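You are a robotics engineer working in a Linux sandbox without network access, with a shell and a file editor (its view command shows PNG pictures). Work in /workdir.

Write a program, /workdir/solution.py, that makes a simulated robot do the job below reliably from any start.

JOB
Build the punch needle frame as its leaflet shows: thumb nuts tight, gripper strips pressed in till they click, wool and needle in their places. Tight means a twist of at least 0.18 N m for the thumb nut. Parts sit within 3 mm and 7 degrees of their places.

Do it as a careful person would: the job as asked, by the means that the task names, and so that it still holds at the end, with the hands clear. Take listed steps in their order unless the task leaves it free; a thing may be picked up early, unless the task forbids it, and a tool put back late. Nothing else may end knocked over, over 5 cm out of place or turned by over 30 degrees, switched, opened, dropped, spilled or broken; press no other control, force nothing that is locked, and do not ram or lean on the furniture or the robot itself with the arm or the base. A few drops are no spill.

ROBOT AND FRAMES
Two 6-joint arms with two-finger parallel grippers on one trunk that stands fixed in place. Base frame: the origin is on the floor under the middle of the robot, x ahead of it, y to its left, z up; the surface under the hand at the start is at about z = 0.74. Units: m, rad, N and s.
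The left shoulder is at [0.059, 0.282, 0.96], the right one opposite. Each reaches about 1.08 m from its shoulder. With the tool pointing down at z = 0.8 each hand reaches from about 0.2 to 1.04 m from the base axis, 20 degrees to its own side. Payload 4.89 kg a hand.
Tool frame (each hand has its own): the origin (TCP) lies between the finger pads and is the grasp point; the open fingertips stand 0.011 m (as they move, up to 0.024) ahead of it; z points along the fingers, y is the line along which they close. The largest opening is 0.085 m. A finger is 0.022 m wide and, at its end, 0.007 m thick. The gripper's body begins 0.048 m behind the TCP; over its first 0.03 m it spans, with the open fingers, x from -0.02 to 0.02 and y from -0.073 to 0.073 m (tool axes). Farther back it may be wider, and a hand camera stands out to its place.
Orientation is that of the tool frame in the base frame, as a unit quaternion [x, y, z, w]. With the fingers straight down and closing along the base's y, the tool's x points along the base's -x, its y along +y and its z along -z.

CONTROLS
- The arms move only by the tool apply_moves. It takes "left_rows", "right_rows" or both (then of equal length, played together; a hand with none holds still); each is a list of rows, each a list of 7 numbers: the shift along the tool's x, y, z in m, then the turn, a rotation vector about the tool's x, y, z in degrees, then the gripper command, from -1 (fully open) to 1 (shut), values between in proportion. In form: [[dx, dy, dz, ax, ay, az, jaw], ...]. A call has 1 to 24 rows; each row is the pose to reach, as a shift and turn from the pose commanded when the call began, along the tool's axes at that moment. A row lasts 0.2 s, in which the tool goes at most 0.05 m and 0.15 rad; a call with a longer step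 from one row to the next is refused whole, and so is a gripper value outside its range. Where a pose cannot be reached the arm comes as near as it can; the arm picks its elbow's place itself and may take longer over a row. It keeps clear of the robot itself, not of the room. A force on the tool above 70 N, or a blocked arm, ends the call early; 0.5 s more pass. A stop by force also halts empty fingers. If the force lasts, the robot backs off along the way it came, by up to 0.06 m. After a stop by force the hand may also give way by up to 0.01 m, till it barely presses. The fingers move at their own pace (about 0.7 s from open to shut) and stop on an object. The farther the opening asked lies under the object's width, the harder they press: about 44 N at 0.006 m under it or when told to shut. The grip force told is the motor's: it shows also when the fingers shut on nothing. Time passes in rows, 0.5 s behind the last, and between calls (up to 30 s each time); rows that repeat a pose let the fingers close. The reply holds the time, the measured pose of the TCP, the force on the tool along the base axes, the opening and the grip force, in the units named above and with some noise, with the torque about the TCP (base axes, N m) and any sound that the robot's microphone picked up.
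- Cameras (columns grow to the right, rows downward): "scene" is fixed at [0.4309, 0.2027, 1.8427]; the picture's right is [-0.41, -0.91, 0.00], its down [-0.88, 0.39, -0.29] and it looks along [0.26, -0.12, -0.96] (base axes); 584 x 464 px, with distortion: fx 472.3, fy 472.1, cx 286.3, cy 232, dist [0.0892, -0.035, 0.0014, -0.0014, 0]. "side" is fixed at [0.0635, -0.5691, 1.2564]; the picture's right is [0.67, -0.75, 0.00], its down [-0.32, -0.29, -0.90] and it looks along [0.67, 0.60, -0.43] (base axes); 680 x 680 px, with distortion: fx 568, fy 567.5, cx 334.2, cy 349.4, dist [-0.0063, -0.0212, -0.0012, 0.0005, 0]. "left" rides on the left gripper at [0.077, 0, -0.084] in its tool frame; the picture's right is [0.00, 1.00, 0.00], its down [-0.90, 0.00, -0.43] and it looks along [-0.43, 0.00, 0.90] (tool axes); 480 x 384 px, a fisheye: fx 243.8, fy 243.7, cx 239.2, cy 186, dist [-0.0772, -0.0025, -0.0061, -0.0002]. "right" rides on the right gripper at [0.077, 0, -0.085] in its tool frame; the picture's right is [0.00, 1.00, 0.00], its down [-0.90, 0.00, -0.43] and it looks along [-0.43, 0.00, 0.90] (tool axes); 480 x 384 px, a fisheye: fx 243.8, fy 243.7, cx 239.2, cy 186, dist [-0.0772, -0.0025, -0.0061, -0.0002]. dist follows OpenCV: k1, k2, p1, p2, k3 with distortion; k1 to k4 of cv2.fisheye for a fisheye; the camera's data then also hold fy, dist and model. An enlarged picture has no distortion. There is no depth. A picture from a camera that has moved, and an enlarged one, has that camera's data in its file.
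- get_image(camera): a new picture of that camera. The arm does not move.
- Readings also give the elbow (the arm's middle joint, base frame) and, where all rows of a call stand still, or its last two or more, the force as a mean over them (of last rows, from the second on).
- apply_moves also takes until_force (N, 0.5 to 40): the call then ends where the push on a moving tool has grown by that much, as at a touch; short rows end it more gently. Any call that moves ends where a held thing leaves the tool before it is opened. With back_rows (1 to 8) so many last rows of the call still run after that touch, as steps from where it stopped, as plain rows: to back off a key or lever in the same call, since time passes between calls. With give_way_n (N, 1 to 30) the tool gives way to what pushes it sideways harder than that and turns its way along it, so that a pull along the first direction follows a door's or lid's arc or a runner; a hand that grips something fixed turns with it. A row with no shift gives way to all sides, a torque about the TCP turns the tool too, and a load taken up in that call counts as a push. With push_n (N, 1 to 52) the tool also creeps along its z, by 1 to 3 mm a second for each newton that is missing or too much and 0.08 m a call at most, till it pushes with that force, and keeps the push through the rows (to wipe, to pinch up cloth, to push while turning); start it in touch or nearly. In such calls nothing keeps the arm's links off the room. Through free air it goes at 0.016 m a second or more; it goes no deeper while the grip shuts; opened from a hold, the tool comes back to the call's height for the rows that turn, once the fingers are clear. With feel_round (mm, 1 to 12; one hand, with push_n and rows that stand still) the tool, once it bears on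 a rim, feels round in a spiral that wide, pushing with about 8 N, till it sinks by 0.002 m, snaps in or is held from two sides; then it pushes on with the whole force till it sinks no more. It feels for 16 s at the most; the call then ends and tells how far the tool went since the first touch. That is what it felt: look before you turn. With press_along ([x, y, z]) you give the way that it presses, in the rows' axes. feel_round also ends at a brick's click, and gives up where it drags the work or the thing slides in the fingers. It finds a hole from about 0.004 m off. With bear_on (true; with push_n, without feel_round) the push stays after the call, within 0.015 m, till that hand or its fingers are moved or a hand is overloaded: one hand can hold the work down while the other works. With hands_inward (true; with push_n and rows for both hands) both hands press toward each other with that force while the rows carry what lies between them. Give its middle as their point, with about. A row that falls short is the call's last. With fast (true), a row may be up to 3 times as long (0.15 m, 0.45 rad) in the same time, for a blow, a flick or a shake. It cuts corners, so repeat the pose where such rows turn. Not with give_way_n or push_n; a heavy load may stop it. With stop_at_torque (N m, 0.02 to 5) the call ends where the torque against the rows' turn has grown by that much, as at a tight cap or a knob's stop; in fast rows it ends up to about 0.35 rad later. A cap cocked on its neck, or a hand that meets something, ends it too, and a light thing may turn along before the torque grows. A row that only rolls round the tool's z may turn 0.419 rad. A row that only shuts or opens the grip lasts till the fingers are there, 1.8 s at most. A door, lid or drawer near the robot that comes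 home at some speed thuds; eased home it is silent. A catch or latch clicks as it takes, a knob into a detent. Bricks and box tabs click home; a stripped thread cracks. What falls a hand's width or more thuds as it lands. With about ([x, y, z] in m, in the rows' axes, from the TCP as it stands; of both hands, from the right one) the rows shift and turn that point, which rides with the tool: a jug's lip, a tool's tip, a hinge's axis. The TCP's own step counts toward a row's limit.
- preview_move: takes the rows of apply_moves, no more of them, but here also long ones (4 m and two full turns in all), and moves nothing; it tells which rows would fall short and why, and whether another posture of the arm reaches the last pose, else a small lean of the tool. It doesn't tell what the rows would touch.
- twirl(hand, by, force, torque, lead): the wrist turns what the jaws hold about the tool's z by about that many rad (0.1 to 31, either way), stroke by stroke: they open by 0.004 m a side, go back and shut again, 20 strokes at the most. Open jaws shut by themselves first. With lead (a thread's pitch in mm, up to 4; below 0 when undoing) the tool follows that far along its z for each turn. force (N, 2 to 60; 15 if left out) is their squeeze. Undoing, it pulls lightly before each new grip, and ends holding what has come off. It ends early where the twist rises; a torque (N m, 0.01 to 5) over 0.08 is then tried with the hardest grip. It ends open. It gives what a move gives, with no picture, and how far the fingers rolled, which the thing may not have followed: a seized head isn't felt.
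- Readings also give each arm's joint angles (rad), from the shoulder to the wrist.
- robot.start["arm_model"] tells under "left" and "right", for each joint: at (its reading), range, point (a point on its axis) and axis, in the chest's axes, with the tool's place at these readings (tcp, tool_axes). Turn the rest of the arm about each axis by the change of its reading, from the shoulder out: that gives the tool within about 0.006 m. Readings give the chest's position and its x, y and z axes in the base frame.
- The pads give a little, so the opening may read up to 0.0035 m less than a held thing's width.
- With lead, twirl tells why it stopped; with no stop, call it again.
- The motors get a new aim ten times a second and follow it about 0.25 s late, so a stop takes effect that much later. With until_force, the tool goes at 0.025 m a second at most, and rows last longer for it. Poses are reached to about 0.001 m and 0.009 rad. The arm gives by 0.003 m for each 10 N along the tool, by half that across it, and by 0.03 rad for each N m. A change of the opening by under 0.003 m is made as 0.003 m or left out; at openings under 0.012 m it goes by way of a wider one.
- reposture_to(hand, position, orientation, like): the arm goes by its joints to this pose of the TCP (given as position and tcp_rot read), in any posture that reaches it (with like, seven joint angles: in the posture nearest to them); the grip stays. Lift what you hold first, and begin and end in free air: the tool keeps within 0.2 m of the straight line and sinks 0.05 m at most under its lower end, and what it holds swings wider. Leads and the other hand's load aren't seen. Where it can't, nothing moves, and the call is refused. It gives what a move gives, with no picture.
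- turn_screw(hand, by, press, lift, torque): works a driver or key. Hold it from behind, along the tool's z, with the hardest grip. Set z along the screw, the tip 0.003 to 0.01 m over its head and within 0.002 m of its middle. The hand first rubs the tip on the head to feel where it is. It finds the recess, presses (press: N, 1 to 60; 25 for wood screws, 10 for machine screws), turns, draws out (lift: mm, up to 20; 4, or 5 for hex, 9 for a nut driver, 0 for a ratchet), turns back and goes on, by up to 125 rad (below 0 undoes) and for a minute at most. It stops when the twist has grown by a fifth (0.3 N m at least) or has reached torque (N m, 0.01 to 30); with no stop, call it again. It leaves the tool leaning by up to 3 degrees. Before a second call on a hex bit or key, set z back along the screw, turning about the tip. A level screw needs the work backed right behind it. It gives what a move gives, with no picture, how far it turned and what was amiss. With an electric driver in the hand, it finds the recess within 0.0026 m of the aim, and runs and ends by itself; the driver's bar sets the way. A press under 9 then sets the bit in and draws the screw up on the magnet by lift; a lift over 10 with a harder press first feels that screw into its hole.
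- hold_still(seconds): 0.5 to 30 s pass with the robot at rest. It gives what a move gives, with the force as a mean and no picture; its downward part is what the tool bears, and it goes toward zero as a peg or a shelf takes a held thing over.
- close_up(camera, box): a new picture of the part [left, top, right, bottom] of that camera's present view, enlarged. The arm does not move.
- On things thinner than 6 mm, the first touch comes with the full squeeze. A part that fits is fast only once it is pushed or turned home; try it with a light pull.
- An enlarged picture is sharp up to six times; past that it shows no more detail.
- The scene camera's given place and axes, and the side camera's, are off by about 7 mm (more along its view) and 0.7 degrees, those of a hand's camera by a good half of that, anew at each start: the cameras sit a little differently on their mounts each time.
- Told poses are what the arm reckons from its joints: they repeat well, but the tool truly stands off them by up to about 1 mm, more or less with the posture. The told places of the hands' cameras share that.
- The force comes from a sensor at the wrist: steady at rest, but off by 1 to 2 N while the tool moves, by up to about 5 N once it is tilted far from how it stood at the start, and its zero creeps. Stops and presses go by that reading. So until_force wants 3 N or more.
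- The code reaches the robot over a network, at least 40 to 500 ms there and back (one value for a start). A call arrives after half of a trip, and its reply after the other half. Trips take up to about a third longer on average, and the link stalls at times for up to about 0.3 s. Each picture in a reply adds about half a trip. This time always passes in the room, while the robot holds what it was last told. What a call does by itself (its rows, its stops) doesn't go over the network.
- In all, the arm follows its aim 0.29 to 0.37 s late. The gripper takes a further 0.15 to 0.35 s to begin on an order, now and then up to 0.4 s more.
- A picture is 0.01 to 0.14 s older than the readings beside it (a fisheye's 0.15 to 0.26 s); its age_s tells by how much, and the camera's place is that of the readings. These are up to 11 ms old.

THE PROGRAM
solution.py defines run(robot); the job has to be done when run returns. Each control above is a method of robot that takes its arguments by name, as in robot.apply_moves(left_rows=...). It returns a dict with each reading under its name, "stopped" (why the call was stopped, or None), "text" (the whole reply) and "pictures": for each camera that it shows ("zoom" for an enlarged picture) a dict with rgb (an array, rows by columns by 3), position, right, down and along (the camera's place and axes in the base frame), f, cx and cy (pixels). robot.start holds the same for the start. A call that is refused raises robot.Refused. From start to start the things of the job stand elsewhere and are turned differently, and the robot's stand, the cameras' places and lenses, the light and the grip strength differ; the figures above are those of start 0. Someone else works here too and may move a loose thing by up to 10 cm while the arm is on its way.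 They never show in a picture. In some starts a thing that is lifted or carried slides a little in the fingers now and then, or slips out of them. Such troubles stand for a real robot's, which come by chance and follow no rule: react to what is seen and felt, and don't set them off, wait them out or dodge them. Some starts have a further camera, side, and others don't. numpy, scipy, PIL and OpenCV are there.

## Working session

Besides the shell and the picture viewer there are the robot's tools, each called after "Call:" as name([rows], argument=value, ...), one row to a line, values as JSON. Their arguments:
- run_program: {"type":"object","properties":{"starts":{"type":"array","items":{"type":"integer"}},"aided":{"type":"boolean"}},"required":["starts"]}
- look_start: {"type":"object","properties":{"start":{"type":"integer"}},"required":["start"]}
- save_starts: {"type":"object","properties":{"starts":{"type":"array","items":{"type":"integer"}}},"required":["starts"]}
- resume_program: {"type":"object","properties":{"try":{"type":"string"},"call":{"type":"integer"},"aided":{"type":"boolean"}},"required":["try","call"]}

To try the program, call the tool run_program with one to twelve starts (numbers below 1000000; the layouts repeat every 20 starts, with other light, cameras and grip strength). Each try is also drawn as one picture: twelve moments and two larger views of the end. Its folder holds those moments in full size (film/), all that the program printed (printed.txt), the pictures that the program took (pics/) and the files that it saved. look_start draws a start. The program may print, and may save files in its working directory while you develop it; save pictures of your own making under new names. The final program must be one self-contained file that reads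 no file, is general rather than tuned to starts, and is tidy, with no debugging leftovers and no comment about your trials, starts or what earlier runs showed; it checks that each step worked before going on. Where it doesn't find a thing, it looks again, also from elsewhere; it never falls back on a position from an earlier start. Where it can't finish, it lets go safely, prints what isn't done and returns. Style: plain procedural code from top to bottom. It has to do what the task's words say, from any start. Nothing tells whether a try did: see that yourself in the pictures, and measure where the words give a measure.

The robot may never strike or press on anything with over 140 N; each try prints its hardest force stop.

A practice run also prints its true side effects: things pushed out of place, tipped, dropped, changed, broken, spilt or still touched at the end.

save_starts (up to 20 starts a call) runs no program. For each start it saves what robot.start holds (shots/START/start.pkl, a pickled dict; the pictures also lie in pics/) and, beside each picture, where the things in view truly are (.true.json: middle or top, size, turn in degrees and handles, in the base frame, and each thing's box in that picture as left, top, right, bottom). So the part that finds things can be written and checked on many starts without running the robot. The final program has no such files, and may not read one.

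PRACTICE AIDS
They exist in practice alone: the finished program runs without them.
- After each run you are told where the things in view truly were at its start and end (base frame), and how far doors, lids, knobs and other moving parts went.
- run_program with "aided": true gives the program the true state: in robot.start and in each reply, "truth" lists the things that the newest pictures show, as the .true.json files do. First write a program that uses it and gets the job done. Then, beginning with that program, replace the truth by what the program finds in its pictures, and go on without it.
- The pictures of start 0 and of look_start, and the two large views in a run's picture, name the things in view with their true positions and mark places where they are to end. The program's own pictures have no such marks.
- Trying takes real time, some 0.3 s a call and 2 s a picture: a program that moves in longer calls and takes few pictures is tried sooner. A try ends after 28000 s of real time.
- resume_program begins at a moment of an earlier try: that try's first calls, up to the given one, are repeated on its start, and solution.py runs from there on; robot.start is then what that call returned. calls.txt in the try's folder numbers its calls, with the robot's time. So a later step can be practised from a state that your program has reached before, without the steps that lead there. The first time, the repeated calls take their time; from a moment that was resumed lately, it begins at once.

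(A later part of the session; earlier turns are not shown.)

```bash
cd /workdir; cat src/p2_see.py
```

```text
# ---------------------------------------------------------------- seeing

LENS = pose((0.077, 0, -0.0845), (0, -0.4457, 0)) @ pose(turn=(0, 0, np.pi / 2))
SIGHT = unit(np.array([-0.22, 0, 1]))  # a line of sight that passes the fingers
GOOD, CLEAR = 0.45, 0.76  # qualities of a fit: to be believed, and beyond doubt

mount = {hand: np.eye(4) for hand in HANDS}  # how each camera sits off its told place
wood = {hand: np.array([0.23, -0.37, 5.24]) for hand in HANDS}  # the base's tint in each camera


def pixels(picture, points):
    """Where points, given in the camera's frame, show in the picture."""
    return points[..., :2] / np.maximum(points[..., 2:], 1e-3) * picture["f"] + picture["centre"]


def eye_of(picture):
    """The true pose of the camera that took a picture."""
    return picture["told"] @ mount[picture["hand"]]


def sample(image, at):
    """The image at those pixels, and which of them lie in it."""
    column, row = np.rint(at[..., 0]).astype(int), np.rint(at[..., 1]).astype(int)
    inside = (column > 2) & (row > 2) & (column < image.shape[1] - 3) & (row < image.shape[0] - 3)
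    return image[row * inside, column * inside], inside


def snap(hand, points, margin=0.01):
    """An enlarged picture of the points, with a mask of what the hands leave free."""
    camera = link["cameras"][hand]
    local = put(inv(tool[hand] @ LENS), points)
    angle = np.minimum(np.arctan2(norm(local[:, :2], axis=1), local[:, 2]), 0.8)
    at = unit(local[:, :2]) * (angle * (1 + camera["dist"][0] * angle ** 2) * camera["f"])[:, None]
    height, width = camera["rgb"].shape[:2]
    half = np.clip(np.ptp(at, axis=0).max() / 2 + margin / norm(local, axis=1).min() * camera["f"], 30, 165)
    middle = (at.min(0) + at.max(0)) / 2 + [camera["cx"], camera["cy"]]
    middle = np.clip(middle, half, [width - half, height - half])
    shot = call("close_up", camera=hand, box=[int(v) for v in (*middle - half, *middle + half)])["pictures"]["zoom"]
    axes = Rotation.from_matrix(np.stack([shot["right"], shot["down"], shot["along"]], 1))
    picture = dict(hand=hand, told=pose(shot["position"], axes.as_rotvec()), f=shot["f"],
                   centre=np.array([shot["cx"], shot["cy"]]), rgb=shot["rgb"], maps={},
                   smooth=cv2.GaussianBlur(shot["rgb"].astype(np.float32), (0, 0), 0.7))
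    free = np.ones(shot["rgb"].shape[:2], np.uint8)
    for block in gripper(readings[hand + "_opening"])[:9]:
        corners = put(inv(eye_of(picture)) @ tool[hand], shell(block, 1.0, -0.002))
        at = np.clip(pixels(picture, corners), -3000, 3000).astype(np.int32)
        cv2.fillConvexPoly(free, cv2.convexHull(at), 0)
    picture["free"] = free
    picture["beside"] = [(gripper(readings[OTHER[hand] + "_opening"]), tool[OTHER[hand]])]
    return picture


def outline(kind, eye):
    """Points and directions along the edges that an eye (in the thing's frame) sees of it."""
    edges = [kind["edges"]]
    for block in kind["solids"][kind["solids"][:, 6] > 0]:
        away = (eye - block[:3])[:2]
        radius_at_eye = block[3:5].mean() + (block[4] - block[3]) * (eye[2] - block[2]) / (2 * block[5])
        for side in (-1, 1) if norm(away) > 1.1 * abs(radius_at_eye) else ():
            angle = np.arctan2(away[1], away[0]) + side * np.arccos(radius_at_eye / norm(away))
            out = np.array([np.cos(angle), np.sin(angle), 0])
            edges.append(stroke(block[:3] + out * block[3] - UP * block[5],
                                block[:3] + out * block[4] + UP * block[5], kind["spacing"]))
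    edges = np.vstack(edges)
    return edges[~hidden(kind["own"], edges[:, :3], eye, 0.0003)]


def screens(picture, thing):
    """What may hide a thing in a picture: the other things, held or not, and the other hand."""
    return pack(picture["beside"] + [(t["kind"]["solids"], t["pose"]) for t in things if t is not thing])


def unhidden(picture, screen, seen_as, points):
    """Which of a thing's points show; seen_as is its pose in the camera's frame."""
    eye = eye_of(picture)
    free, inside = sample(picture["free"], pixels(picture, put(seen_as, points)))
    return inside & (free > 0) & ~hidden(screen, put(eye @ seen_as, points), eye[:3, 3], 0.0007)


def match_edges(picture, kind, screen, seen_as, width):
    """Pairs the outline with the steps in colour nearby: points, normals, pixels and weights."""
    edges = outline(kind, inv(seen_as)[:3, 3])
    edges = edges[unhidden(picture, screen, seen_as, edges[:, :3])]
    at = pixels(picture, put(seen_as, edges[:, :3]))
    along = unit(pixels(picture, put(seen_as, edges[:, :3] + 1e-4 * edges[:, 3:])) - at)
    normal = along[:, ::-1] * [1, -1]
    if not len(edges):
        return edges[:, :3], normal, at, np.zeros(0)
    offsets = np.arange(-int(2.5 * width) - 3, int(2.5 * width) + 4)
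    profile = 0
    for aside in (-1.2, 0, 1.2):
        line = ((at + aside * along)[:, None] + offsets[:, None] * normal[:, None]).astype(np.float32)
        profile += cv2.remap(picture["smooth"], line, None, cv2.INTER_LINEAR, borderMode=cv2.BORDER_REPLICATE) / 3
    change = norm(profile[:, 2:] - profile[:, :-2], axis=2)
    before, here, after = change[:, :-2], change[:, 1:-1], change[:, 2:]
    peak = (here > before) & (here >= after) & (here > 7)
    offsets = offsets[2:-2] + peak * 0.5 * (before - after) / np.minimum(before - 2 * here + after, -1e-6)
    best = np.arange(len(at)), (np.minimum(here * peak, 60) * np.exp(-0.5 * (offsets / (1.5 * width)) ** 2)).argmax(1)
    return edges[:, :3], normal, at + offsets[best][:, None] * normal, np.minimum((here * peak)[best], 40) / 40


def align(views, seen_as, leeway, reach):
    """Fits x so that for each of the views (picture, thing) the thing, at its pose seen_as(x) in the camera's
    frame, meets the edges. leeway is how far each x is likely from 0; reach is how far off the edges may be, in m."""
    x, leeway = np.zeros(len(leeway)), np.array(leeway)
    screen = [screens(picture, thing) for picture, thing in views]
    widest = max(reach * p["f"] / norm(put(T, t["kind"]["middle"])) for (p, t), T in zip(views, seen_as(x)))
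    for width in np.r_[np.geomspace(max(widest, 1.5), 1, 6), 1]:
        pairs = [match_edges(p, t["kind"], s, T, width) for (p, t), s, T in zip(views, screen, seen_as(x))]

        def misfit(x):
            return np.concatenate([((pixels(p, put(T, points)) - at) * normal).sum(1)
                                   for (p, _), T, (points, normal, at, _) in zip(views, seen_as(x), pairs)])

        errors, strength, step = misfit(x), np.concatenate([pair[3] for pair in pairs]), 0 * x
        slopes = np.stack([(misfit(x + 1e-5 * axis) - errors) / 1e-5 for axis in np.eye(len(x))], 1)
        for _ in range(6):
            weights = 0.1 * strength / (1 + ((errors + slopes @ step) / width) ** 2) ** 2 / width
            normal_matrix = slopes.T @ (slopes * weights[:, None]) + np.diag(leeway ** -2.0)
            step = -np.linalg.solve(normal_matrix, slopes.T @ (weights * errors) + x / leeway ** 2)
        x = x + step
    return x


def tints(rgb):
    """Colours as log red/green, log blue/green and log green."""
    logs = np.log(rgb.astype(np.float32) + 8)
    return np.stack([logs[..., 0] - logs[..., 1], logs[..., 2] - logs[..., 1], logs[..., 1]], -1)


def likeness(rgb, hand, kind, lenience=1.0):
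    """From 0 to 1: how well colours go with that kind of thing."""
    tint, spread = kind["tint"]
    spread = spread * lenience * np.interp(rgb[..., :1], (240, 253), (1, 1.8))
    return np.exp(-(((tints(rgb) - wood[hand] - tint) / spread) ** 2).sum(-1) ** 2 / 8)


def quality(picture, parts):
    """From 0 to 1: how well the picture's edges and colours bear out the parts at their poses."""
    found = []
    for part in parts:
        kind, seen_as, screen = part["kind"], inv(eye_of(picture)) @ part["pose"], screens(picture, part)
        slack = max(1.2, 0.0007 * picture["f"] / norm(put(seen_as, kind["middle"])))
        points, normal, at, strength = match_edges(picture, kind, screen, seen_as, slack / 1.2)
        met = (norm(pixels(picture, put(seen_as, points)) - at, axis=1) < slack) * np.minimum(2 * strength, 1)
        skin = kind["skin"][~hidden(kind["own"], kind["skin"], inv(seen_as)[:3, 3], 0.0003)]
        skin = skin[unhidden(picture, screen, seen_as, skin)]
        colours = sample(picture["smooth"], pixels(picture, put(seen_as, skin)))[0]
        found.append((met, normal, likeness(colours, picture["hand"], kind)))
    met, normal, alike = (np.concatenate(column) for column in zip(*found))
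    if len(met) < 20 or len(alike) < 3:
        return 0.0
    by_direction = inv(normal.T @ normal + np.eye(2)) @ ((normal.T * met) @ normal + 0.5 * np.eye(2))
    weakest = np.linalg.eigvals(by_direction).real.min()
    return met.mean() ** 0.65 * weakest ** 0.35 * min(1, (0.7 if parts[0].get("hand") else 0.5) + alike.mean())


def refit(pictures, thing, leeway, reach, frame=None):
    """Corrects a thing's pose (the base's with the legs and rails on it); leeway holds for shifts and turns
    in frame (default: about its middle, in base axes). Returns the worst of the pictures' qualities."""
    frame = pose(middle_of(thing)) if frame is None else frame
    move(thing, thing["pose"])
    parts = [thing] + [t for t in riders(thing) if t["name"] in ("leg", "long rail", "short rail")]
    views = list(itertools.product(pictures, parts))
    chains = [(inv(eye_of(p)) @ frame, inv(frame) @ t["pose"]) for p, t in views]

    def seen_as(x):
        change = pose(x[:3], x[3:])
        return [outer @ change @ inner for outer, inner in chains]

    x = align(views, seen_as, leeway, reach)
    move(thing, frame @ pose(x[:3], x[3:]) @ chains[0][1])
    return min(quality(picture, parts) for picture in pictures)


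def settle(pictures, thing, leeway, scatter, tries, frame=None, enough=CLEAR):
    """Refits a thing, and until the fit is good enough does so again from poses scattered around; keeps the best."""
    frame = pose(middle_of(thing)) if frame is None else frame
    start, chance = thing["pose"], np.random.default_rng(0)
    best = (-1, 0.0, start)
    for k in range(tries):
        size = 0 if k < 2 else 0.3 + 0.7 * k / tries
        x = size * chance.normal(size=6) * scatter
        around = best[2] if k % 2 else start
        thing["pose"] = frame @ pose(x[:3], x[3:]) @ inv(frame) @ around
        score = refit(pictures, thing, leeway, 0.003, frame)
        change = inv(frame) @ thing["pose"] @ inv(start) @ frame
        far = norm(np.r_[change[:3, 3], turn_of(change)] / np.add(scatter, leeway))
        best = max(best, (score - 0.04 * far, score, thing["pose"]), key=lambda trial: trial[0])
        if best[1] > enough:
            break
    move(thing, best[2])
    return best[1]


def coarse_maps(picture, scale):
    """The picture shrunk, and for eight directions how clear an edge runs near each pixel."""
    if scale not in picture["maps"]:
        small = cv2.resize(picture["smooth"], None, fx=scale, fy=scale, interpolation=cv2.INTER_AREA)
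        dx, dy = (cv2.Sobel(small, -1, *order) / 4 for order in ((1, 0), (0, 1)))
        change = [norm(np.cos(a) * dx + np.sin(a) * dy, axis=2) for a in np.arange(8) * np.pi / 8]
        clear = np.clip((np.stack(change, -1) - np.stack(change[4:] + change[:4], -1) - 4) / 24, 0, 1)
        clear = 0.6 * cv2.dilate(clear, np.ones((3, 3))) + 0.4 * clear
        free = cv2.resize(picture["free"], small.shape[1::-1], interpolation=cv2.INTER_NEAREST)
        picture["maps"][scale] = small, np.float32(np.vstack(clear.transpose(2, 0, 1))), np.float32(free)
    return picture["maps"][scale]


def guesses(picture, name, around, radius, upset=False):
    """Likely poses of such a thing within radius of a point, each after its rough score.
    An upset thing may lie on any side, and on top of others; a long one may lean on them.
    In a narrow search for it, colours that are somewhat off will do."""
    kind, eye = KINDS[name], eye_of(picture)
    view, step = inv(eye), np.clip(kind["size"] / 50, 0.002, 0.006)
    scale = min(1.0, round(2 * norm(eye[:3, 3] - around) / picture["f"] / step * 20) / 20 + 0.05)
    small, clear, free = coarse_maps(picture, scale)
    somewhat = 0.6 * likeness(small, picture["hand"], kind, 1.8) * (upset and radius < 0.15)
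    alike = np.float32(np.maximum(likeness(small, picture["hand"], kind), somewhat)) * free
    alike_nearby = cv2.dilate(alike, np.ones([int(0.032 / step) + 1] * 2))
    spots = grid(*[np.arange(-radius, radius + step, step) + middle for middle in around[:2]], [TABLE])
    spots = spots[distances(pack(furniture.values()), spots + 0.01 * UP).min(0) > 0]
    if name not in FIXTURES:
        spots[:, 2] = floor_at(spots)
    if upset:
        tops = np.c_[spots[:, :2], top_at(spots, 0.3 * kind["size"])]
        spots = np.vstack([spots, tops[tops[:, 2] > TABLE + 0.04]])
    beside_tall = upset and (top_at(spots, 0.4 * kind["size"]) > spots[:, 2] + 0.06)

    def where(points, shifts):
        """The shrunk picture's pixels of the points, for each of the shifts."""
        local = [np.add.outer(a, b, dtype=np.float32) for a, b in zip(put(view, shifts).T, view[:3, :3] @ points.T)]
        zoom, centre = np.float32(picture["f"] * scale) / local[2], np.float32((picture["centre"] + 0.5) * scale - 0.5)
        return local[0] * zoom + centre[0], local[1] * zoom + centre[1]

    def read(image, at):
        return cv2.remap(image, *at, cv2.INTER_NEAREST)

    found, rests = [], kind["rests"][:None if upset else 1]
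    slopes = (0.4, 0.65) if upset and kind["size"] > 0.15 else ()
    leaning = [resting(kind["hull"], pose(turn=(0, slope, 0)) @ rest) for slope in slopes for rest in rests]
    for k, rest in enumerate(rests + leaning):
        upright = rest[2, 2] > 0.99
        span = 2 * np.pi / (kind["folds"] if upright else 1)
        extent = norm(put(rest, kind["hull"])[:, :2], axis=1).max()
        count = 1 if upright and kind["folds"] > 4 else int(span * extent / step / 1.5) + 1
        yaws = np.linspace(0, span, count, endpoint=False)
        hopeful, inside = sample(alike_nearby, np.hstack(where(put(rest, [kind["middle"]]), spots)))
        places = spots[inside & (hopeful > 0.5) & (beside_tall | (k < len(rests)))]
        tiles = np.floor((places[:, :2] - around[:2]) / max(0.08, extent) + 0.5) @ [1, 100]
        for tile, yaw in itertools.product(np.unique(tiles), yaws):
            shifts = places[tiles == tile]
            T = flat(0, 0, 0, yaw) @ rest
            local_eye = put(inv(T), eye[:3, 3] - shifts.mean(0))
            skin = kind["skin"][::len(kind["skin"]) // 60 + 1]
            at = where(put(T, skin[~hidden(kind["own"], skin, local_eye, 0.0003)]), shifts)
            colour = np.minimum(read(alike, at).sum(1) / np.maximum(read(free, at).sum(1), 1) / 0.7, 1)
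            shifts, colour = shifts[colour > 0.5], colour[colour > 0.5]
            if not len(shifts):
                continue
            edges = outline(kind, local_eye)
            edges = edges[::len(edges) // 70 + 1]
< truncated lines 262-373 >
....3, 0, 0.27), (-1.4, 0, -0.04, 0.3)
    for yaw, lean, aside, distance in views:
        point = put(base["pose"], (aside, 0, 0))
        like = flat(0, 0, 0, yaw) @ DOWN @ pose(turn=(0, lean, 0))
        picture = look(hand, point, distance, 0.2, like)
        before = base["pose"]
        forget(base)
        seen = spot([(picture, before[:3, 3], 0.025)], "base", leeway=UNSURE)
        things[:] = [t for t in things if t["name"] != "base"] + [base]
        if seen:
            pictures.append(picture)
            sightings.append(inv(eye_of(picture)) @ seen["pose"])
    if len(pictures) < 3:
        raise Setback("the base does not show where it was")
    corners = shell(base["kind"]["solids"][0], 1.0)
    leeway = np.array([0.02, 0.02, 0.001, 1e-4, 1e-4, 0.1] + [0.004] * 3 + [0.008] * 3)

    def seen_as(x):
        return [inv(p["told"] @ pose(x[6:9], x[9:])) @ base["pose"] @ pose(x[:3], x[3:6]) for p in pictures]

    def misfit(x):
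        errors = [pixels(p, put(T, corners)) - pixels(p, put(S, corners))
                  for p, T, S in zip(pictures, seen_as(x), sightings)]
        return np.r_[np.ravel(errors) / 3, x / leeway]

    rough = least_squares(misfit, np.zeros(12), x_scale=leeway, loss="soft_l1").x
    x = rough + align([(picture, base) for picture in pictures], lambda x: seen_as(rough + x), leeway, 0.004)
    base["pose"], mount[hand] = base["pose"] @ pose(x[:3], x[3:6]), pose(x[6:9], x[9:])
    if min(quality(picture, [base]) for picture in pictures) < GOOD:
        raise Setback("the views of the base do not agree")
    board = grid(np.linspace(-0.12, 0.1, 20), np.linspace(-0.06, 0.06, 20), [0])
    at = pixels(pictures[0], put(inv(eye_of(pictures[0])) @ base["pose"], board))
    wood[hand] = np.median(tints(sample(pictures[0]["smooth"], at)[0]), 0)


def find_pins(pictures, strip):
    """Rolls a strip's pose to the side on which the pictures show its rows of pins."""
    kind, T = strip["kind"], strip["pose"]
    along = np.arange(0.005 - kind["size"] / 2, kind["size"] / 2 - 0.005, 0.0005)
    rolls = [turned(T, T[:3, 0] * k * np.pi / 2, middle_of(strip)) for k in range(4)]
    ripples = []
    for roll in rolls:
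        ripple = 0
        for picture, row in itertools.product(pictures, (-0.0035, 0, 0.0035)):
            seen_as, strongest = inv(eye_of(picture)) @ roll, 0
            for aside, height in itertools.product((-0.0007, 0, 0.0007), (0.0145, 0.0153)):
                line = grid(along, [row + aside], [height])
                shows = unhidden(picture, screens(picture, strip), seen_as, line)
                shows &= ~hidden(kind["own"], line, inv(seen_as)[:3, 3], 0)
                if shows.sum() > 60:
                    grey = sample(picture["rgb"], pixels(picture, put(seen_as, line[shows])))[0].mean(1)
                    steps = np.clip(np.diff(grey), -60, 60)
                    strongest = max(strongest, abs((steps * np.exp(2j * np.pi * along[shows][1:] / 0.004)).mean()))
            ripple += strongest
        ripples.append(ripple)
    if max(ripples) < 2:
        ripples = [-roll[2, 2] for roll in rolls]
    strip["pose"] = rolls[int(np.argmax(ripples))]


def nearer_hand(point):
    return "left" if point[1] > 0.05 else "right"


def picture_of(hand, thing, margin=0.02):
    return snap(hand, put(thing["pose"], thing["kind"]["hull"]), margin)


def two_views(hand, thing, margin):
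    """Pictures of a thing from aslant and from above."""
    yaw, pictures = np.arcsin(length_of(thing)[1]), []
    for lean in ((0.4 * HANDS[hand], 0, 0), (0, 0, 0)):
        like = flat(0, 0, 0, yaw) @ DOWN @ pose(turn=lean)
        travel(hand, viewpoint(hand, middle_of(thing), 0.19 + 0.35 * thing["kind"]["size"], like))
        pictures.append(picture_of(hand, thing, margin))
    return pictures


def measure(pictures, thing, stages=LYING, frame=None):
    """Fits a thing in stages that give it more and more freedom, and returns the quality of the fit. A stage is
    run only if the quality so far is under its bar, and counts only if it does clearly better."""
    start, score = thing["pose"], -1
    for bar, leeway, scatter, tries in stages:
        if score < bar:
            kept, thing["pose"] = thing["pose"], thing["pose"] if score > GOOD else start
            freer = settle(pictures, thing, leeway, scatter, tries, frame)
            thing["pose"], score = (thing["pose"], freer) if freer > score + 0.06 else (kept, score)
    return score


def share_shown(picture, thing):
    """How much of a thing's outline a picture would show."""
    seen_as = inv(eye_of(picture)) @ thing["pose"]
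    edges = outline(thing["kind"], inv(seen_as)[:3, 3])
    return unhidden(picture, screens(picture, thing), seen_as, edges[:, :3]).mean()


def scan_along(picture, thing, pads):
    """The pose that fits best of those that a held thing comes to by sliding along its length."""
    start, size, trials = thing["pose"], thing["kind"]["size"], []
    for shift in np.arange(-size / 3, size / 3, 0.005):
        thing["pose"] = shifted(start, shift * start[:3, 2 if thing["kind"]["folds"] > 2 else 0])
        trials.append((refit([picture], thing, HELD[1][1], 0.003, pads), thing["pose"]))
    return max(trials, key=lambda pair: pair[0])[1]


def reconsider(pictures, thing, score):
    """Tries whether a thing lies upside down or, if its fit is not clear, otherwise than was thought."""
    rivals = [turned(thing["pose"], np.pi * thing["pose"][:3, 0], middle_of(thing))] * (thing["name"] == "nut")
    forget(thing)
    if score < CLEAR:
        rivals += [T for _, T in upset_guesses(pictures[-1], thing["name"], middle_of(thing), 0.04)]
    trials = [dict(thing, pose=T) for T in rivals]
    trials = [(refit(pictures, trial, UNSURE, 0.004), trial) for trial in trials]
    things.append(thing)
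    for better, trial in sorted(trials, key=lambda pair: -pair[0]):
        before, thing["pose"] = thing["pose"], trial["pose"]
        if better > max(score + 0.03, GOOD) and has_room(thing):
            return measure(pictures, thing)
        thing["pose"] = before
    return score


def examine(thing):
    """Measures a loose thing from two sides; forgets it, and returns None, if the pictures do not bear it out."""
    for _ in range(2):
        expected = middle_of(thing)
        try:
            pictures = two_views(nearer_hand(expected), thing, 0.03)
        except Setback:
            return forget(thing)
        score = reconsider(pictures, thing, measure(pictures, thing))
        if score < GOOD or norm(middle_of(thing) - expected) < 0.012:
            break
    if "strip" in thing["name"]:
        find_pins(pictures, thing)
        score = measure(pictures, thing)
    if score < GOOD:
        return forget(thing)
    thing["quality"] = score
    level(thing)
    return thing


def examine_around(thing):
    """Measures anew the loose parts that a thing which has gone astray may have pushed."""
    hull = put(thing["pose"], thing["kind"]["hull"])
    for other in named(*LOOSE_PARTS):
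        gap = distances(other["kind"]["own"], put(inv(other["pose"]), hull)).min()
        if other is not thing and other["seat"] is None and gap < 0.01 and not (examine(other) and has_room(other)):
            lose(other)


def level(thing):
    """Takes a thing that lies nearly flat, and nearly on a floor or in its socket, to do so exactly."""
    T, middle = thing["pose"], middle_of(thing)
    axis = np.abs(T[2, :3]).argmax()
    lean = np.cross(T[:3, axis] * np.sign(T[2, axis]), UP)
    if norm(lean) < 0.05 and norm(lean) * thing["kind"]["size"] < 0.004:
        thing["pose"] = turned(T, lean, middle)
        sockets = [(rack["pose"] @ socket)[:3, 3] for rack in named("rack")
                   for name, socket in SOCKETS if name == thing["name"]]
        support = max([*floor_at(middle[None])] + [z for *xy, z in sockets if norm(middle[:2] - xy) < 0.01])
        gap = put(thing["pose"], thing["kind"]["hull"])[:, 2].min() - support
        thing["pose"] = shifted(thing["pose"], -gap * UP * (abs(gap) < 0.0035))


def overview():
    """The fixed camera's picture of the table, with both hands out of the way."""
    for hand in HANDS:
        with suppress(Setback):
            park(hand)
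    height, width = link["cameras"]["scene"]["rgb"].shape[:2]
    shot = call("close_up", camera="scene", box=[0, 0, width, height])["pictures"]["zoom"]
    return dict(shot, smooth=cv2.GaussianBlur(np.float32(shot["rgb"]), (0, 0), 1))


def changes():
    """The likeliest places where something has turned up on the table since the overview that was kept."""
    before, now = link["overview"], overview()
    differs = np.uint8(norm(now["smooth"] - before["smooth"], axis=2) > 15)
    count, blots, _, centres = cv2.connectedComponentsWithStats(cv2.dilate(differs, np.ones((5, 5))))
    detail = [norm(np.gradient(shot["smooth"], axis=(0, 1)), axis=(0, 3)) for shot in (before, now)]
    gained = np.bincount(blots.ravel(), (detail[1] - detail[0]).ravel())
    rays = np.c_[(centres - [now["cx"], now["cy"]]) / now["f"], np.ones(count)]
    rays = rays @ [now["right"], now["down"], now["along"]]
    points = now["position"] + rays / rays[:, 2:] * (TABLE + 0.02 - now["position"][2])
    on_table = (np.abs(points - named("base")[0]["pose"][:3, 3])[:, :2] < (0.33, 0.75)).all(1)
    on_table &= ~hidden(pack(hand_bodies("left") + hand_bodies("right")), points, now["position"], -0.02)
    return [points[k] for k in np.argsort(-gained) if k > 0 and gained[k] > 150 and on_table[k]][:3]


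def hunt(name, hint, everywhere):
    """Searches for such a thing from two sides: where something has turned up, then near the hint or all over
    the table. A find that is not clear counts only if no better one is made. None if there is none."""
    centre, size, finds = named("base")[0]["pose"][:3, 3], KINDS[name]["size"], []
    signs = sorted(changes(), key=lambda sign: norm(sign - hint))
    points = grid(centre[0] + np.array([-0.24, 0.02]), centre[1] + np.arange(-2, 3) * 0.27, [TABLE])
    points = [np.r_[hint[:2], TABLE], *points[np.argsort(norm(points - hint, axis=1))][:None if everywhere else 2]]
    narrow = 0.05 + size / 3
    for places, distance, radius in ((signs, 0.27 + size / 2, narrow), (points, 0.38, 0.19)):
        for yaw, point in itertools.product((0, 1.5), places):
            with suppress(Setback):
                picture = look(nearer_hand(point), point, distance, 0.55 * distance, flat(0, 0, 0, yaw) @ DOWN)
                thing = spot([(picture, point, radius)], name, upset=True)
                if thing and examine(thing):
                    forget(thing)
                    backed = any(norm((middle_of(thing) - sign)[:2]) < narrow for sign in signs)
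                    merit = thing["quality"] + 0.2 * backed
                    finds += [dict(thing, merit=merit, stray=merit < 0.85)] * has_room(thing)
            if finds and finds[-1]["quality"] > CLEAR:
                break
        if any(thing["merit"] > CLEAR for thing in finds):
            break
    if not finds:
        return None
    found = max(finds, key=lambda thing: thing["merit"])
    things.append(found)
    examine_around(found)
    return found


def lean_leaflet(foot, width):
    """Takes the leaflet to lean back from that pose on the table."""
    furniture["leaflet"] = box(width, 200, 0, 320, y=100)[None], foot @ pose(turn=(-0.47, 0, 0))


def find_leaflet(base):
    """Finds the leaflet's foot behind the base, as the clearest step from mat to paper that is of its length."""
    point, feet = put(base["pose"], (0, 0.17, -0.024)), []
    picture = look(nearer_hand(point), point, 0.45, 0.3)
    across_foot = grid(np.arange(-32, 33) / 100, (-0.003, 0.003), [0])
    for y, yaw in grid(np.arange(0.13, 0.24, 0.002), np.arange(-0.2, 0.2, 0.01)):
        foot = base["pose"] @ flat(0, y, -0.024, yaw)
        grey = sample(picture["smooth"], pixels(picture, put(inv(eye_of(picture)) @ foot, across_foot)))[0].mean(1)
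        steps = np.convolve(np.clip(grey[1::2] - grey[::2], 0, 50), np.ones(42) / 42, "valid")
        feet.append((steps.max(), foot @ flat((steps.argmax() - 11.5) / 100, -0.007, 0)))
    step, foot = max(feet, key=lambda pair: pair[0])
    if step > 30:
        lean_leaflet(foot, 480)


def find_base():
    """Finds the base and sets up both hand cameras on it."""
    for x, y, yaw in ((0.72, 0.1, 0), (0.62, -0.15, 0), (0.62, 0.35, 0), (0.72, 0.1, 1.5), (0.55, 0.1, -1.5)):
        point = np.array([x, y, TABLE])
        picture = look(nearer_hand(point), point, 0.5, 0.3, flat(0, 0, 0, yaw) @ DOWN)
        base = spot([(picture, point, 0.2)], "base", leeway=UNSURE)
        if base:
            base["pose"] = flat(*base["pose"][:2, 3], TABLE + 0.024, turn_of(base["pose"])[2])
            lean_leaflet(base["pose"] @ flat(0, 0.13, -0.024), 560)
            try:
                for hand in HANDS:
                    calibrate(hand, base)
                return base
            except Setback:
                forget(base)
                del furniture["leaflet"]
    raise Setback("the base was not found")


def check_trays():
    """Looks whether a tray has been moved; what is in it has then moved with it."""
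    for holder in named("wide tray", "narrow tray"):
        before = holder["pose"]
        contents = [t for t in named("rack", *HOLDS) if not t["hand"] and is_over(holder, middle_of(t))]
        with suppress(Setback):
            relocate(look(nearer_hand(before[:3, 3]), before[:3, 3], 0.45, 0.28), holder)
        for thing in contents:
            thing["pose"] = holder["pose"] @ inv(before) @ thing["pose"]


def survey(base):
    """Finds the trays around the base, and the parts in and near them."""
    views, racks = [], []
    for hand, x, y, name in (("right", -0.06, -0.33, "wide tray"), ("right", -0.2, 0, "narrow tray"),
                             ("left", -0.05, 0.36, "wide tray")):
        point = np.r_[base["pose"][:2, 3] + [x, y], TABLE]
        for yaw in (0, 1.5):
            views.append((look(hand, point, 0.45, 0.26, flat(0, 0, 0, yaw) @ DOWN), point, 0.3))
            holder = spot([(views[-1][0], point, 0.14)], name)
            if holder:
                holder["pose"] = flat(*holder["pose"][:2, 3], TABLE, turn_of(holder["pose"])[2])
                break
    for holder, (picture, _, _), yaw in itertools.product(named("wide tray"), views, (0, np.pi)):
        T = holder["pose"] @ flat(0, 0, 0, yaw)
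        trials = [dict(name=name, kind=KINDS[name], pose=T @ socket) for name, socket in SOCKETS]
        racks.append((np.mean([refit([picture], trial, CLOSE, 0.002) for trial in trials]), T))
    if racks and max(score for score, _ in racks) > 0.3:
        T = max(racks, key=lambda pair: pair[0])[1]
        for name, socket in [("rack", np.eye(4))] + SOCKETS:
            add(name, T @ socket)
    for name, count in LOOSE_PARTS.items():
        for _ in range(count):
            spot(views, name, upset="strip" in name)
```

```bash
cd /workdir; cat src/p1_arm.py; cat dev/h.py; cat dev/mk.py; cat runs/037_start179/log.txt | tail -20; ls -la runs/037_start179/pics | tail -12
```

```text
# ---------------------------------------------------------------- the arms

HANDS = {"left": 1, "right": -1}
OTHER = {"left": "right", "right": "left"}
DOWN = pose(turn=(0, np.pi, 0))
COMPASS = np.arange(8) * np.pi / 4
LEANS = [(0, 0, 0)] + [(size * np.cos(a), size * np.sin(a), 0) for size in (0.2, 0.4, 0.6) for a in COMPASS]
WIDEST = 0.085
GIVE = 0.00045  # how far the arm yields to each newton

link, readings = {}, {}  # the robot, its cameras' data and the kept overview; its latest readings
tool, aim, jaws = {}, {}, {}  # for each hand: the measured pose, the commanded pose and the commanded opening
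clicks = []  # where the hands were when a click was heard


def note(reply):
    """Takes in the readings of a reply; held things move with their hands."""
    readings.update(reply)
    for hand in HANDS:
        turn = Rotation.from_quat(readings[hand + "_tcp_rot"]).as_rotvec()
        tool[hand] = pose(readings[hand + "_position"], turn)
        if "snap" in str(reply.get("heard")):
            clicks.append(tool[hand][:3, 3])
    for thing in things:
        if thing["hand"]:
            thing["pose"] = tool[thing["hand"]] @ thing["grip"]
    return reply


def clicked(thing):
    """Whether it is a strip, and a click has been heard while a hand worked there."""
    return "strip" in thing["name"] and any(norm(click - middle_of(thing)) < 0.075 for click in clicks)


def call(control, **arguments):
    """Works one of the robot's controls."""
    try:
        return note(getattr(link["robot"], control)(**arguments))
    except link["robot"].Refused as refusal:
        raise Setback(f"{control} was refused: {refusal}")


def posture(hand, poses):
    """For tool poses: the reach to spare, the last joint's angle, the arm's heading, and points
    along wrist and forearm. The spare reach is negative where a joint would near its limit."""
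    side, z = HANDS[hand], poses[:, :3, 2]
    shoulder = np.array([0.06, 0.42 * side, 0.96])
    wrist = poses[:, :3, 3] - 0.242 * z
    out = wrist - shoulder
    radius = norm(out[:, :2], axis=1)
    heading = np.arctan2(out[:, 1], out[:, 0]) + side * np.arcsin(0.1336 / np.maximum(radius, 0.14))
    across = np.c_[-np.sin(heading), np.cos(heading), 0 * heading]
    ahead = unit(np.cross(z, across))
    knuckle = wrist - 0.0997 * ahead
    forearm = knuckle + 0.1336 * side * across
    stretch = norm(forearm - shoulder, axis=1)
    roll = np.arctan2(-(poses[:, :3, 0] * np.cross(z, ahead)).sum(1), -(poses[:, :3, 0] * ahead).sum(1))
    sound = ((np.abs(roll) < 2.95) & (np.abs((z * across).sum(1)) < 0.93) & (stretch > 0.27)
             & (radius > 0.25) & (np.abs(heading) < 1.7) & (ahead[:, 2] > -0.9))
    joints = np.stack([wrist + 0.08 * z, wrist, knuckle, forearm], 1)
    return np.where(sound, 0.8155 - stretch, -1), roll, heading, joints


def fingertip(opening):
    """How far the fingertips stand ahead of the TCP."""
    return 0.011 + 0.935 * (np.sqrt(0.05715 ** 2 - (opening / 2 - 0.0049) ** 2) - 0.043)


def gripper(opening):
    """The gripper's blocks in the tool frame: fingertips, fingers, knuckles, then palm, body and camera."""
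    gap, tip = opening * 500, fingertip(opening) * 1000
    pairs = [(22, 7, tip - 6, tip, gap + 3.5), (22, 13, tip - 40, tip - 6, gap + 6.5),
             (39, 30, tip - 58, tip - 38, gap + 16), (39, 50, -90, tip - 58, 40 + gap / 5)]
    return np.array([box(*pair[:4], y=side * pair[4]) for pair in pairs for side in (-1, 1)]
                    + [box(40, 50, -70, -48), box(60, 75, -100, -62), rod(80, -170, -100),
                       box(34, 30, -115, -75, 83), box(50, 40, -125, -105, 50), box(24, 40, -120, -75, -48)])


@lru_cache
def balls_at(opening):
    spacings = [0.005] * 2 + [0.008] * 2 + [0.018] * 4 + [0.008] + [0.024] * 5
    radii = [0.0008] * 2 + [0.0025] * 2 + [0.009] * 4 + [0.004] + [0.012] * 5
    shells = map(shell, gripper(opening), spacings, radii)
    return np.vstack([np.c_[points, np.full(len(points), radius)] for points, radius in zip(shells, radii)])


def gripper_balls(opening):
    """The gripper as balls in the tool frame: rows of x, y, z and radius."""
    return balls_at(round(opening * 2000) / 2000)


def clearance(packed, T, balls, enough):
    """The least gap between balls that ride at pose T and the blocks, up to enough."""
    points, least = put(T, balls[:, :3]), enough
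    middle = points.mean(0)
    packed = near(packed, middle, (norm(points - middle, axis=1) + balls[:, 3]).max() + enough)
    if len(packed[0]):
        least = min(least, (distances(packed, points) - balls[:, 3]).min())
    return least


def arm_clearance(packed, joints):
    """For each posture: the gap between the arm and the blocks."""
    return distances(packed, joints.reshape(-1, 3)).min(0).reshape(len(joints), -1).min(1) - 0.06


def hand_balls(hand):
    """The hand as it is now, with what it holds."""
    balls, load = gripper_balls(readings[hand + "_opening"]), held_by(hand)
    if load:
        points = put(load["grip"], load["kind"]["hull"])
        balls = np.vstack([balls, np.c_[points, np.full(len(points), 0.002)]])
    return balls


def slide(start, end, step):
    """Poses along a straight line and the shortest turn."""
    turn, shift = turn_of(end @ inv(start)), end[:3, 3] - start[:3, 3]
    count = int(max(norm(shift) / step, norm(turn) / 0.1)) + 1
    return [shifted(turned(start, turn * k / count, start[:3, 3]), shift * k / count) for k in range(1, count + 1)]


def glide(hand, start, end, step):
    """Poses along a straight line, turning the way round that keeps the wrist within its range."""
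    _, roll, heading, _ = posture(hand, np.array([start, end]))
    ends = []
    for T in (start, end):
        lean = unit(np.cross(-UP, T[:3, 2])) * np.arccos(np.clip(-T[2, 2], -1, 1))
        level = pose(turn=-lean) @ T @ DOWN
        ends.append(np.r_[T[:3, 3], lean, np.arctan2(level[1, 0], level[0, 0])])
    change = ends[1] - ends[0]
    change[6] += 2 * np.pi * round((np.diff(heading - roll)[0] - change[6]) / (2 * np.pi))
    count = int(max(norm(change[:3]) / step, (norm(change[3:6]) + abs(change[6])) / 0.135)) + 1
    steps = [ends[0] + change * k / count for k in range(1, count + 1)]
    return [pose(s[:3], s[3:6]) @ flat(0, 0, 0, s[6]) @ DOWN for s in steps]


def rows(hand, poses):
    """The rows of apply_moves that lead through the poses."""
    steps = inv(aim[hand]) @ np.array(poses)
    jaw = np.full(len(steps), np.clip(1 - 2 * jaws[hand] / WIDEST, -1, 1))
    return {hand + "_rows": np.c_[steps[:, :3, 3], np.degrees(turn_of(steps)), jaw].tolist()}


def apart(a, b):
    """The distance and the angle between two poses."""
    return norm(a[:3, 3] - b[:3, 3]), norm(turn_of(a @ inv(b)))


def holds(hand, thing):
    return readings[hand + "_opening"] > thing["width"] - 0.0055 and readings[hand + "_grip_force"] > 3


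def steer(hand, poses, **options):
    """Sends the hand through the poses and checks its load; returns why it was stopped, if it was."""
    stopped, load = call("apply_moves", **rows(hand, poses), **options)["stopped"], held_by(hand)
    if load and not holds(hand, load):
        aim[hand] = tool[hand]
        set_jaws(hand, jaws[hand])  # a stop by force may merely have halted the fingers
    if load and not holds(hand, load):
        lose(load)
        raise Setback(f"the {load['name']} has slipped out")
    return stopped


def follow(hand, poses):
    """Moves through free air and comes to rest."""
    poses = list(poses) + [poses[-1]]
    for first in range(0, len(poses), 22):
        stretch = poses[first:first + 22]
        stopped = steer(hand, stretch)
        aim[hand] = stretch[-1]
        off, askew = apart(aim[hand], tool[hand])
        if stopped or (off > 0.0015 or askew > 0.015) and norm(readings[hand + "_contact_force"]) < 4:
            aim[hand] = tool[hand]
        if stopped or off > 0.015 or askew > 0.1:
            raise Setback(f"the {hand} hand did not get through: {stopped or 'it fell short'}")


def feel(hand, shift, force=5.0, step=0.005):
    """Moves in a straight line until something is touched; returns the length that was left."""
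    start, way = aim[hand], unit(shift)
    poses = slide(start, shifted(start, shift), max(step, norm(shift) / 23))
    if not steer(hand, poses, until_force=force):
        aim[hand] = poses[-1]
        return 0.0
    gone = (tool[hand] - start)[:3, 3] @ way
    aim[hand] = shifted(start, gone * way)
    return max(norm(shift) - gone, 1e-4)


def rise(hand, height):
    """Lifts the hand by feel; False if something holds it down."""
    return feel(hand, height * UP, 8) == 0


def press(hand, force, seconds, shift=(0, 0, 0), **options):
    """Presses straight down with that force, moving by shift meanwhile, then eases off."""
    shares = np.clip(np.linspace(-0.4, 1, round(seconds * 5)), 0, 1)
    poses = [shifted(aim[hand], share * np.array(shift)) for share in shares]
    stopped = steer(hand, poses, push_n=force, press_along=(-aim[hand][2, :3]).tolist(), **options)
    bearing = shifted(aim[hand], (tool[hand] - aim[hand])[:3, 3])
    aim[hand] = bearing
    if not stopped:
        aim[hand] = shifted(bearing, -GIVE * readings[hand + "_contact_force"][2] * UP)
        follow(hand, [bearing])


def set_jaws(hand, opening):
    """Opens or shuts the fingers; returns the opening that they reach."""
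    jaws[hand] = opening
    if call("apply_moves", **rows(hand, [aim[hand]] * 2))["stopped"]:
        aim[hand] = tool[hand]
    return readings[hand + "_opening"]


def climbs(hand, T, height, step):
    """Ways from a pose up to that height: straight, drawing in toward the shoulder as a stretched arm must,
    or stepping out from under something first."""
    rise, inward = max(height - T[2, 3], 0), unit(([0.06, 0.42 * HANDS[hand], 0] - T[:3, 3]) * [1, 1, 0])
    bends = [(min(straight, rise) * UP, min(back, rise) * inward)
             for straight, back in ((0, 0), (0, 0.03), (0, 0.08), (0.03, 0.04), (0.07, 0.04), (0.03, 0.1), (0.07, 0.1))]
    bends += [(size * np.array([np.cos(a), np.sin(a), 0]),) * 2 for size in (0.04, 0.09) for a in COMPASS]
    for to_knee, aside in bends:
        knee, top = shifted(T, to_knee), shifted(T, rise * UP + aside)
        yield [T, *slide(T, knee, 0.75 * step), *slide(knee, top, 0.75 * step)]


def hand_bodies(hand):
    """The hand and what it holds, as blocks with their poses."""
    loads = [(t["kind"]["solids"], t["pose"]) for t in things if t["hand"] == hand]
    return [(gripper(readings[hand + "_opening"]), tool[hand])] + loads


def travel(hand, goal, alone=True):
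    """Takes the hand, with its load, to the goal by the lowest way that is clear and within reach:
    it rises, crosses and sinks again."""
    if alone:
        park(OTHER[hand])
    start, step = aim[hand], 0.022 if held_by(hand) else 0.04
    packed, balls = obstacles(more=hand_bodies(OTHER[hand])), hand_balls(hand)
    ends = [(T, clearance(packed, T, balls, 0.012)) for T in (start, goal)]
    least_spare = min(posture(hand, start[None])[0][0], 0)

    def is_free(way, needed):
        spare, roll, _, joints = posture(hand, np.array(way))
        return (spare.min() >= least_spare and np.abs(np.diff(roll)).max() < 1
                and arm_clearance(packed, joints).min() >= 0
                and all(clearance(packed, T, balls, needed) >= needed
                        for a, b in zip(way, way[1:]) for T in slide(a, b, 0.014)))

    for margin, height in itertools.product((0.012, 0.007), np.arange(min(start[2, 3], goal[2, 3]), 1.25, 0.02)):
        ups, downs = ([*itertools.islice((way for way in climbs(hand, T, height, step)
                                          if is_free(way, min(gap, margin) - 0.002)), 2)] for T, gap in ends)
        for up, down in itertools.product(ups, downs):
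            across = glide(hand, up[-1], down[-1], step)
            if is_free([up[-1], *across], margin):
                way = [*up, *across, *down[::-1]]
                return follow(hand, [b for a, b in zip(way, way[1:]) if sum(apart(a, b)) > 1e-6] or [goal])
    raise Setback(f"the {hand} hand has no clear way")


def park(hand):
    """Takes a hand out of the way, to its own side."""
    resting = flat(0.38, 0.56 * HANDS[hand], 1.1) @ DOWN
    if apart(aim[hand], resting)[0] > 0.02:
        travel(hand, resting, alone=False)




# ======== development harness ========
import pickle,time,base64,zlib,sys,builtins,traceback
np.set_printoptions(precision=1,suppress=True,linewidth=200)
LOGF=open('log.txt','w'); N=[0]; PICS=[]; T0=time.time()
def log(*a): builtins.print('[%d]'%N[0],*a,file=LOGF,flush=True)
def print(*a):
    log(*a)
    if not str(a[0]).startswith(' '): builtins.print('[%d]'%N[0],*a)
_call=call
def call(control,**a):
    N[0]+=1
    r=_call(control,**a)
    h=a.get('hand') or ('left' if 'left_rows' in a else 'right')
    opts={k:v for k,v in a.items() if 'rows' not in k and k not in('box','camera','press_along')}
    if control not in('close_up','get_image'):
        skip=('left_','right_','chest','clock','left ','right ')
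        extra=[l for l in r['text'].split('\n') if l.strip() and (not l.startswith(skip)) and 'allow' not in l and 'stops so far' not in l]
        if opts or r['stopped'] or extra or VERBOSE or norm(r[h+'_contact_force'])>8:
            log('     .',control,h,opts,'p',tool[h][:3,3]*1e3,'F',r[h+'_contact_force'],'M',r[h+'_wrist_torque'],'w %.1f g %.0f'%(1e3*r[h+'_opening'],r[h+'_grip_force']),'STOP:'+r['stopped'][:150] if r['stopped'] else '',' / '.join(extra)[:400])
    return r
VERBOSE=False
_snap=snap
def snap(*a,**k):
    p=_snap(*a,**k); q={k:v for k,v in p.items() if k not in('smooth','maps','rgb','free')}
    q.update(n=N[0],jpg=cv2.imencode('.png',p['rgb'])[1],free=cv2.imencode('.png',p['free'])[1],tool=tool[p['hand']].copy(),by=sys._getframe(1).f_code.co_name+'<'+sys._getframe(2).f_code.co_name,things=state_things(),fits=[],furniture=dict(furniture),mount=mount[p['hand']].copy(),wood=dict(wood))
    p['rec']=q; PICS.append(q); return p
def state_things(): return [{k:v for k,v in t.items() if k!='kind'} for t in things]
def logged(f):
    def g(pictures,thing,*a,**k):
        b=thing['pose']; fr=sys._getframe(1); who=fr.f_code.co_name; s=f(pictures,thing,*a,**k)
        if who=='measure': who=fr.f_back.f_code.co_name
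        if who not in('spot','survey','settle','<listcomp>') and not (who in ('reconsider','relocate') and f.__name__=='refit'):
            fr=tool[thing['hand']] if thing.get('hand') else np.eye(4); m=thing['kind']['middle']
            log('    fit',who,thing['name'],'%.2f'%s,'d',fr[:3,:3].T@(put(thing['pose'],m)-put(b,m))*1e3,np.round(fr[:3,:3].T@turn_of(thing['pose']@inv(b))*1e3).astype(int),'at',thing['pose'][:3,3]*1e3,np.round(thing.get('ripples',[]),1) if who=='examine' and 'ripples' in thing else '')
            for p in pictures:
                if 'rec' in p: p['rec']['fits'].append((thing['name'],thing['pose'].copy(),float(s)))
        return s
    return g
refit=logged(refit); settle=logged(settle)
def _init(self,m): Exception.__init__(self,m); log('    !',m)
Setback.__init__=_init
_trim=trim
def trim(hand,target,about=None):
    e=lambda:(tool[hand]@inv(target)); ab=target[:3,3] if about is None else about
    b=((put(e(),ab)-ab)*1e3,turn_of(e())*1e3); _trim(hand,target,about); log('    trim',*b,'->',(put(e(),ab)-ab)*1e3,turn_of(e())*1e3)
_plan=plan
def plan(thing,goal):
    t=time.time(); w=_plan(thing,goal)
    if w: T=w['twin']@w['holds'][0][0]; log('  plan',thing['name'],w['hand'],'pass'*(len(w['holds'])-1),'' if w['goal'] is goal else 'relay','cost %.2f lean %d open %.0f'%(w['cost'],np.degrees(np.arccos(-T[2,2].clip(-1,1)))+.5,w['opening']*1e3),'grasp',w['holds'][0][0][:3,3]*1e3,'%.0fs'%(time.time()-t))
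    return w
_close_on=close_on
def close_on(hand,thing,*a):
    try: _close_on(hand,thing,*a)
    finally: log('    closed w %.1f g %.0f'%(readings[hand+'_opening']*1e3,readings[hand+'_grip_force']),readings[hand+'_contact_force'])
_tighten=tighten
def tighten(hand,nut):
    n=N[0]; _tighten(hand,nut); log('    tight',readings[hand+'_wrist_torque'],readings[hand+'_contact_force'],'calls',N[0]-n)
def checkpoint(i):
    cams={h:{k:(v if k!='rgb' else v[:,:,:0]) for k,v in link['cameras'][h].items()} for h in (*HANDS,'scene')}
    pickle.dump(dict(i=i,n=N[0],things=state_things(),mount=mount,wood=wood,aim=aim,jaws=jaws,cameras=cams,clicks=clicks,furniture=furniture,readings={k:v for k,v in readings.items() if k not in('pictures','truth','arm_model')}),open('ck%02d.pkl'%i,'wb')); log('CHECKPOINT',i,'%.0fs'%(time.time()-T0))
def restore(robot,blob):
    S=pickle.loads(zlib.decompress(base64.b64decode(blob))); link.update(robot=robot,cameras=S['cameras']); N[0]=S['n']
    things[:]=[dict({'stray':False,'ideal':None,'trouble':0,'origin':t['pose']},**t,kind=KINDS[t['name']]) for t in S['things']]
    for d,k in((mount,'mount'),(wood,'wood'),(aim,'aim'),(jaws,'jaws'),(readings,'readings')): d.update(S[k])
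    clicks[:]=S.get('clicks',[]); furniture.update(S.get('furniture',{})); note(robot.start)
    if S.get('synthetic'):
        for h in HANDS: aim[h]=tool[h]; jaws[h]=readings[h+'_opening']
    link['overview']=overview(); return S['i']
def save_pics():
    for k in range(0,len(PICS),60): pickle.dump(PICS[k:k+60],open('pics%02d.pkl'%(k//60),'wb'))
RESUME=None; LAST=99
def run(robot):
    try:
        first=0
        if RESUME: first=restore(robot,RESUME)
        else:
            prepare(robot)
            for h in HANDS: log(h,mount[h][:3,3]*1e3,turn_of(mount[h])*1e3)
            log('survey',[(t['name'],round(float(t["quality"]),2)) for t in things if "quality" in t])
        seats=[p for S in STEPS for p in S]
        global advance
        _adv=advance; done=[first]
        def advance(name,ideal):
            if fresh[0]: checkpoint(done[0]); fresh[0]=False
            log('==',done[0],name); ok=_adv(name,ideal)
            if ok: done[0]+=1; fresh[0]=True
            return ok
        fresh=[True]
        for S in STEPS:
            todo=missing(S)[:max(0,LAST+1-done[0])]
            do_step(todo)
            if missing(todo): print('LEFT',[n for n,_ in missing(todo)]); break
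        checkpoint(99); print('DONE',done[0],'%.0fs'%(time.time()-T0))
        for h in HANDS: park(h)
    except Setback as e: print('GAVE UP',e)
    except Exception: log(traceback.format_exc()); raise
    finally: save_pics()
_work_in=work_in
def work_in(hand,thing,goal):
    a=still_to_go(thing,goal); _work_in(hand,thing,goal); log('   lower',thing['name'],'%.1f -> %.1f'%(a*1e3,still_to_go(thing,goal)*1e3))
_tap_on=tap_on
def tap_on(hand,thing,goal,s):
    a=still_to_go(thing,goal); n=N[0]; o=(thing['pose']-goal)[:3,3]*1e3; _tap_on(hand,thing,goal,s); log('   tap %.1f -> %.1f taps %d'%(a*1e3,still_to_go(thing,goal)*1e3,(N[0]-n)//2),o,(thing['pose']-goal)[:3,3]*1e3)
_confirm0=confirm
def confirm(hand,thing,felt):
    try: _confirm0(hand,thing,felt)
    finally: log('   confirm',thing['name'],felt,np.array(misplacement(thing,thing['ideal']))*1e3)
_click_in=click_in
def click_in(strip):
    global VERBOSE
    VERBOSE=True
    try: _click_in(strip)
    finally: VERBOSE=False
_changes=changes; SCENES=[]
def changes():
    b=link['overview']; r=_changes(); log('  signs',[(p[:2]*1e3).round().tolist() for p in r])
    pickle.dump((N[0],{k:v for k,v in b.items() if k!='smooth'},{k:v for k,v in LASTOV[0].items() if k!='smooth'},r),open('sign%04d.pkl'%N[0],'wb')); return r
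_overview=overview; LASTOV=[None]
def overview(): LASTOV[0]=_overview(); return LASTOV[0]
_hunt=hunt
def hunt(name,hint,ev):
    log('  hunt',name,hint*1e3,ev); t=time.time(); r=_hunt(name,hint,ev); log('  hunted',name,r and ('%.2f %.2f'%(r['quality'],r['merit']),middle_of(r)*1e3,r['pose'][2,:3]*100),'%.0fs'%(time.time()-t)); return r
_lean=lean_leaflet
def lean_leaflet(foot,w):
    _lean(foot,w); T=inv(named('base')[0]['pose'])@foot; log('  leaflet',w,T[:2,3]*1e3,'%.3f'%turn_of(T)[2])
#!/usr/bin/env python3
"""mk.py [last=N] [from=runs/dir:i] [extra.py]"""
import sys,base64,zlib,pickle,subprocess
tail='';files=['dev/h.py']
for a in sys.argv[1:]:
    if a.startswith('last='): tail+='LAST=%s\n'%a[5:]
    elif a.startswith('from='):
        d,i=a[5:].split(':'); b=open('/workdir/%s/ck%02d.pkl'%(d,int(i)),'rb').read(); print('call',pickle.loads(b)['n']); tail+='RESUME=%r\n'%base64.b64encode(zlib.compress(b)).decode()
    elif a.startswith('pic='):
        import glob; d,n=a[4:].split(':'); n=int(n); d=glob.glob('/workdir/runs/%s*'%d)[0]
        S=max((S for S in (pickle.load(open(f,'rb')) for f in glob.glob(d+'/ck*.pkl')) if S['n']<=n),key=lambda S:S['n'])
        q=[q for f in sorted(glob.glob(d+'/pics*.pkl')) for q in pickle.load(open(f,'rb')) if q['n']==n][0]
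        S.update(n=n,things=q['things'],synthetic=True); print(d,'call',n,'index',S['i'],[(t['name'],t['trouble']) for t in q['things'] if t['trouble']])
        tail+='RESUME=%r\n'%base64.b64encode(zlib.compress(pickle.dumps(S))).decode()
    else: files.append(a)
open('/tmp/tail.py','w').write(tail); subprocess.run(['/workdir/build.sh',*files,'/tmp/tail.py'])
[6]   leaflet 560 [ -0. 130.] 0.000
[26]   leaflet 480 [-55. 155.] 0.000
-rw-r--r-- 1 agent agent    194 Jan  1  1970 029_zoom.json
-rw-r--r-- 1 agent agent 340513 Jan  1  1970 029_zoom.png
-rw-r--r-- 1 agent agent    198 Jan  1  1970 032_zoom.json
-rw-r--r-- 1 agent agent 331485 Jan  1  1970 032_zoom.png
-rw-r--r-- 1 agent agent    195 Jan  1  1970 036_zoom.json
-rw-r--r-- 1 agent agent 306602 Jan  1  1970 036_zoom.png
-rw-r--r-- 1 agent agent    193 Jan  1  1970 040_zoom.json
-rw-r--r-- 1 agent agent 319967 Jan  1  1970 040_zoom.png
-rw-r--r-- 1 agent agent    197 Jan  1  1970 043_zoom.json
-rw-r--r-- 1 agent agent 330555 Jan  1  1970 043_zoom.png
-rw-r--r-- 1 agent agent    197 Jan  1  1970 047_zoom.json
-rw-r--r-- 1 agent agent 293793 Jan  1  1970 047_zoom.png
```

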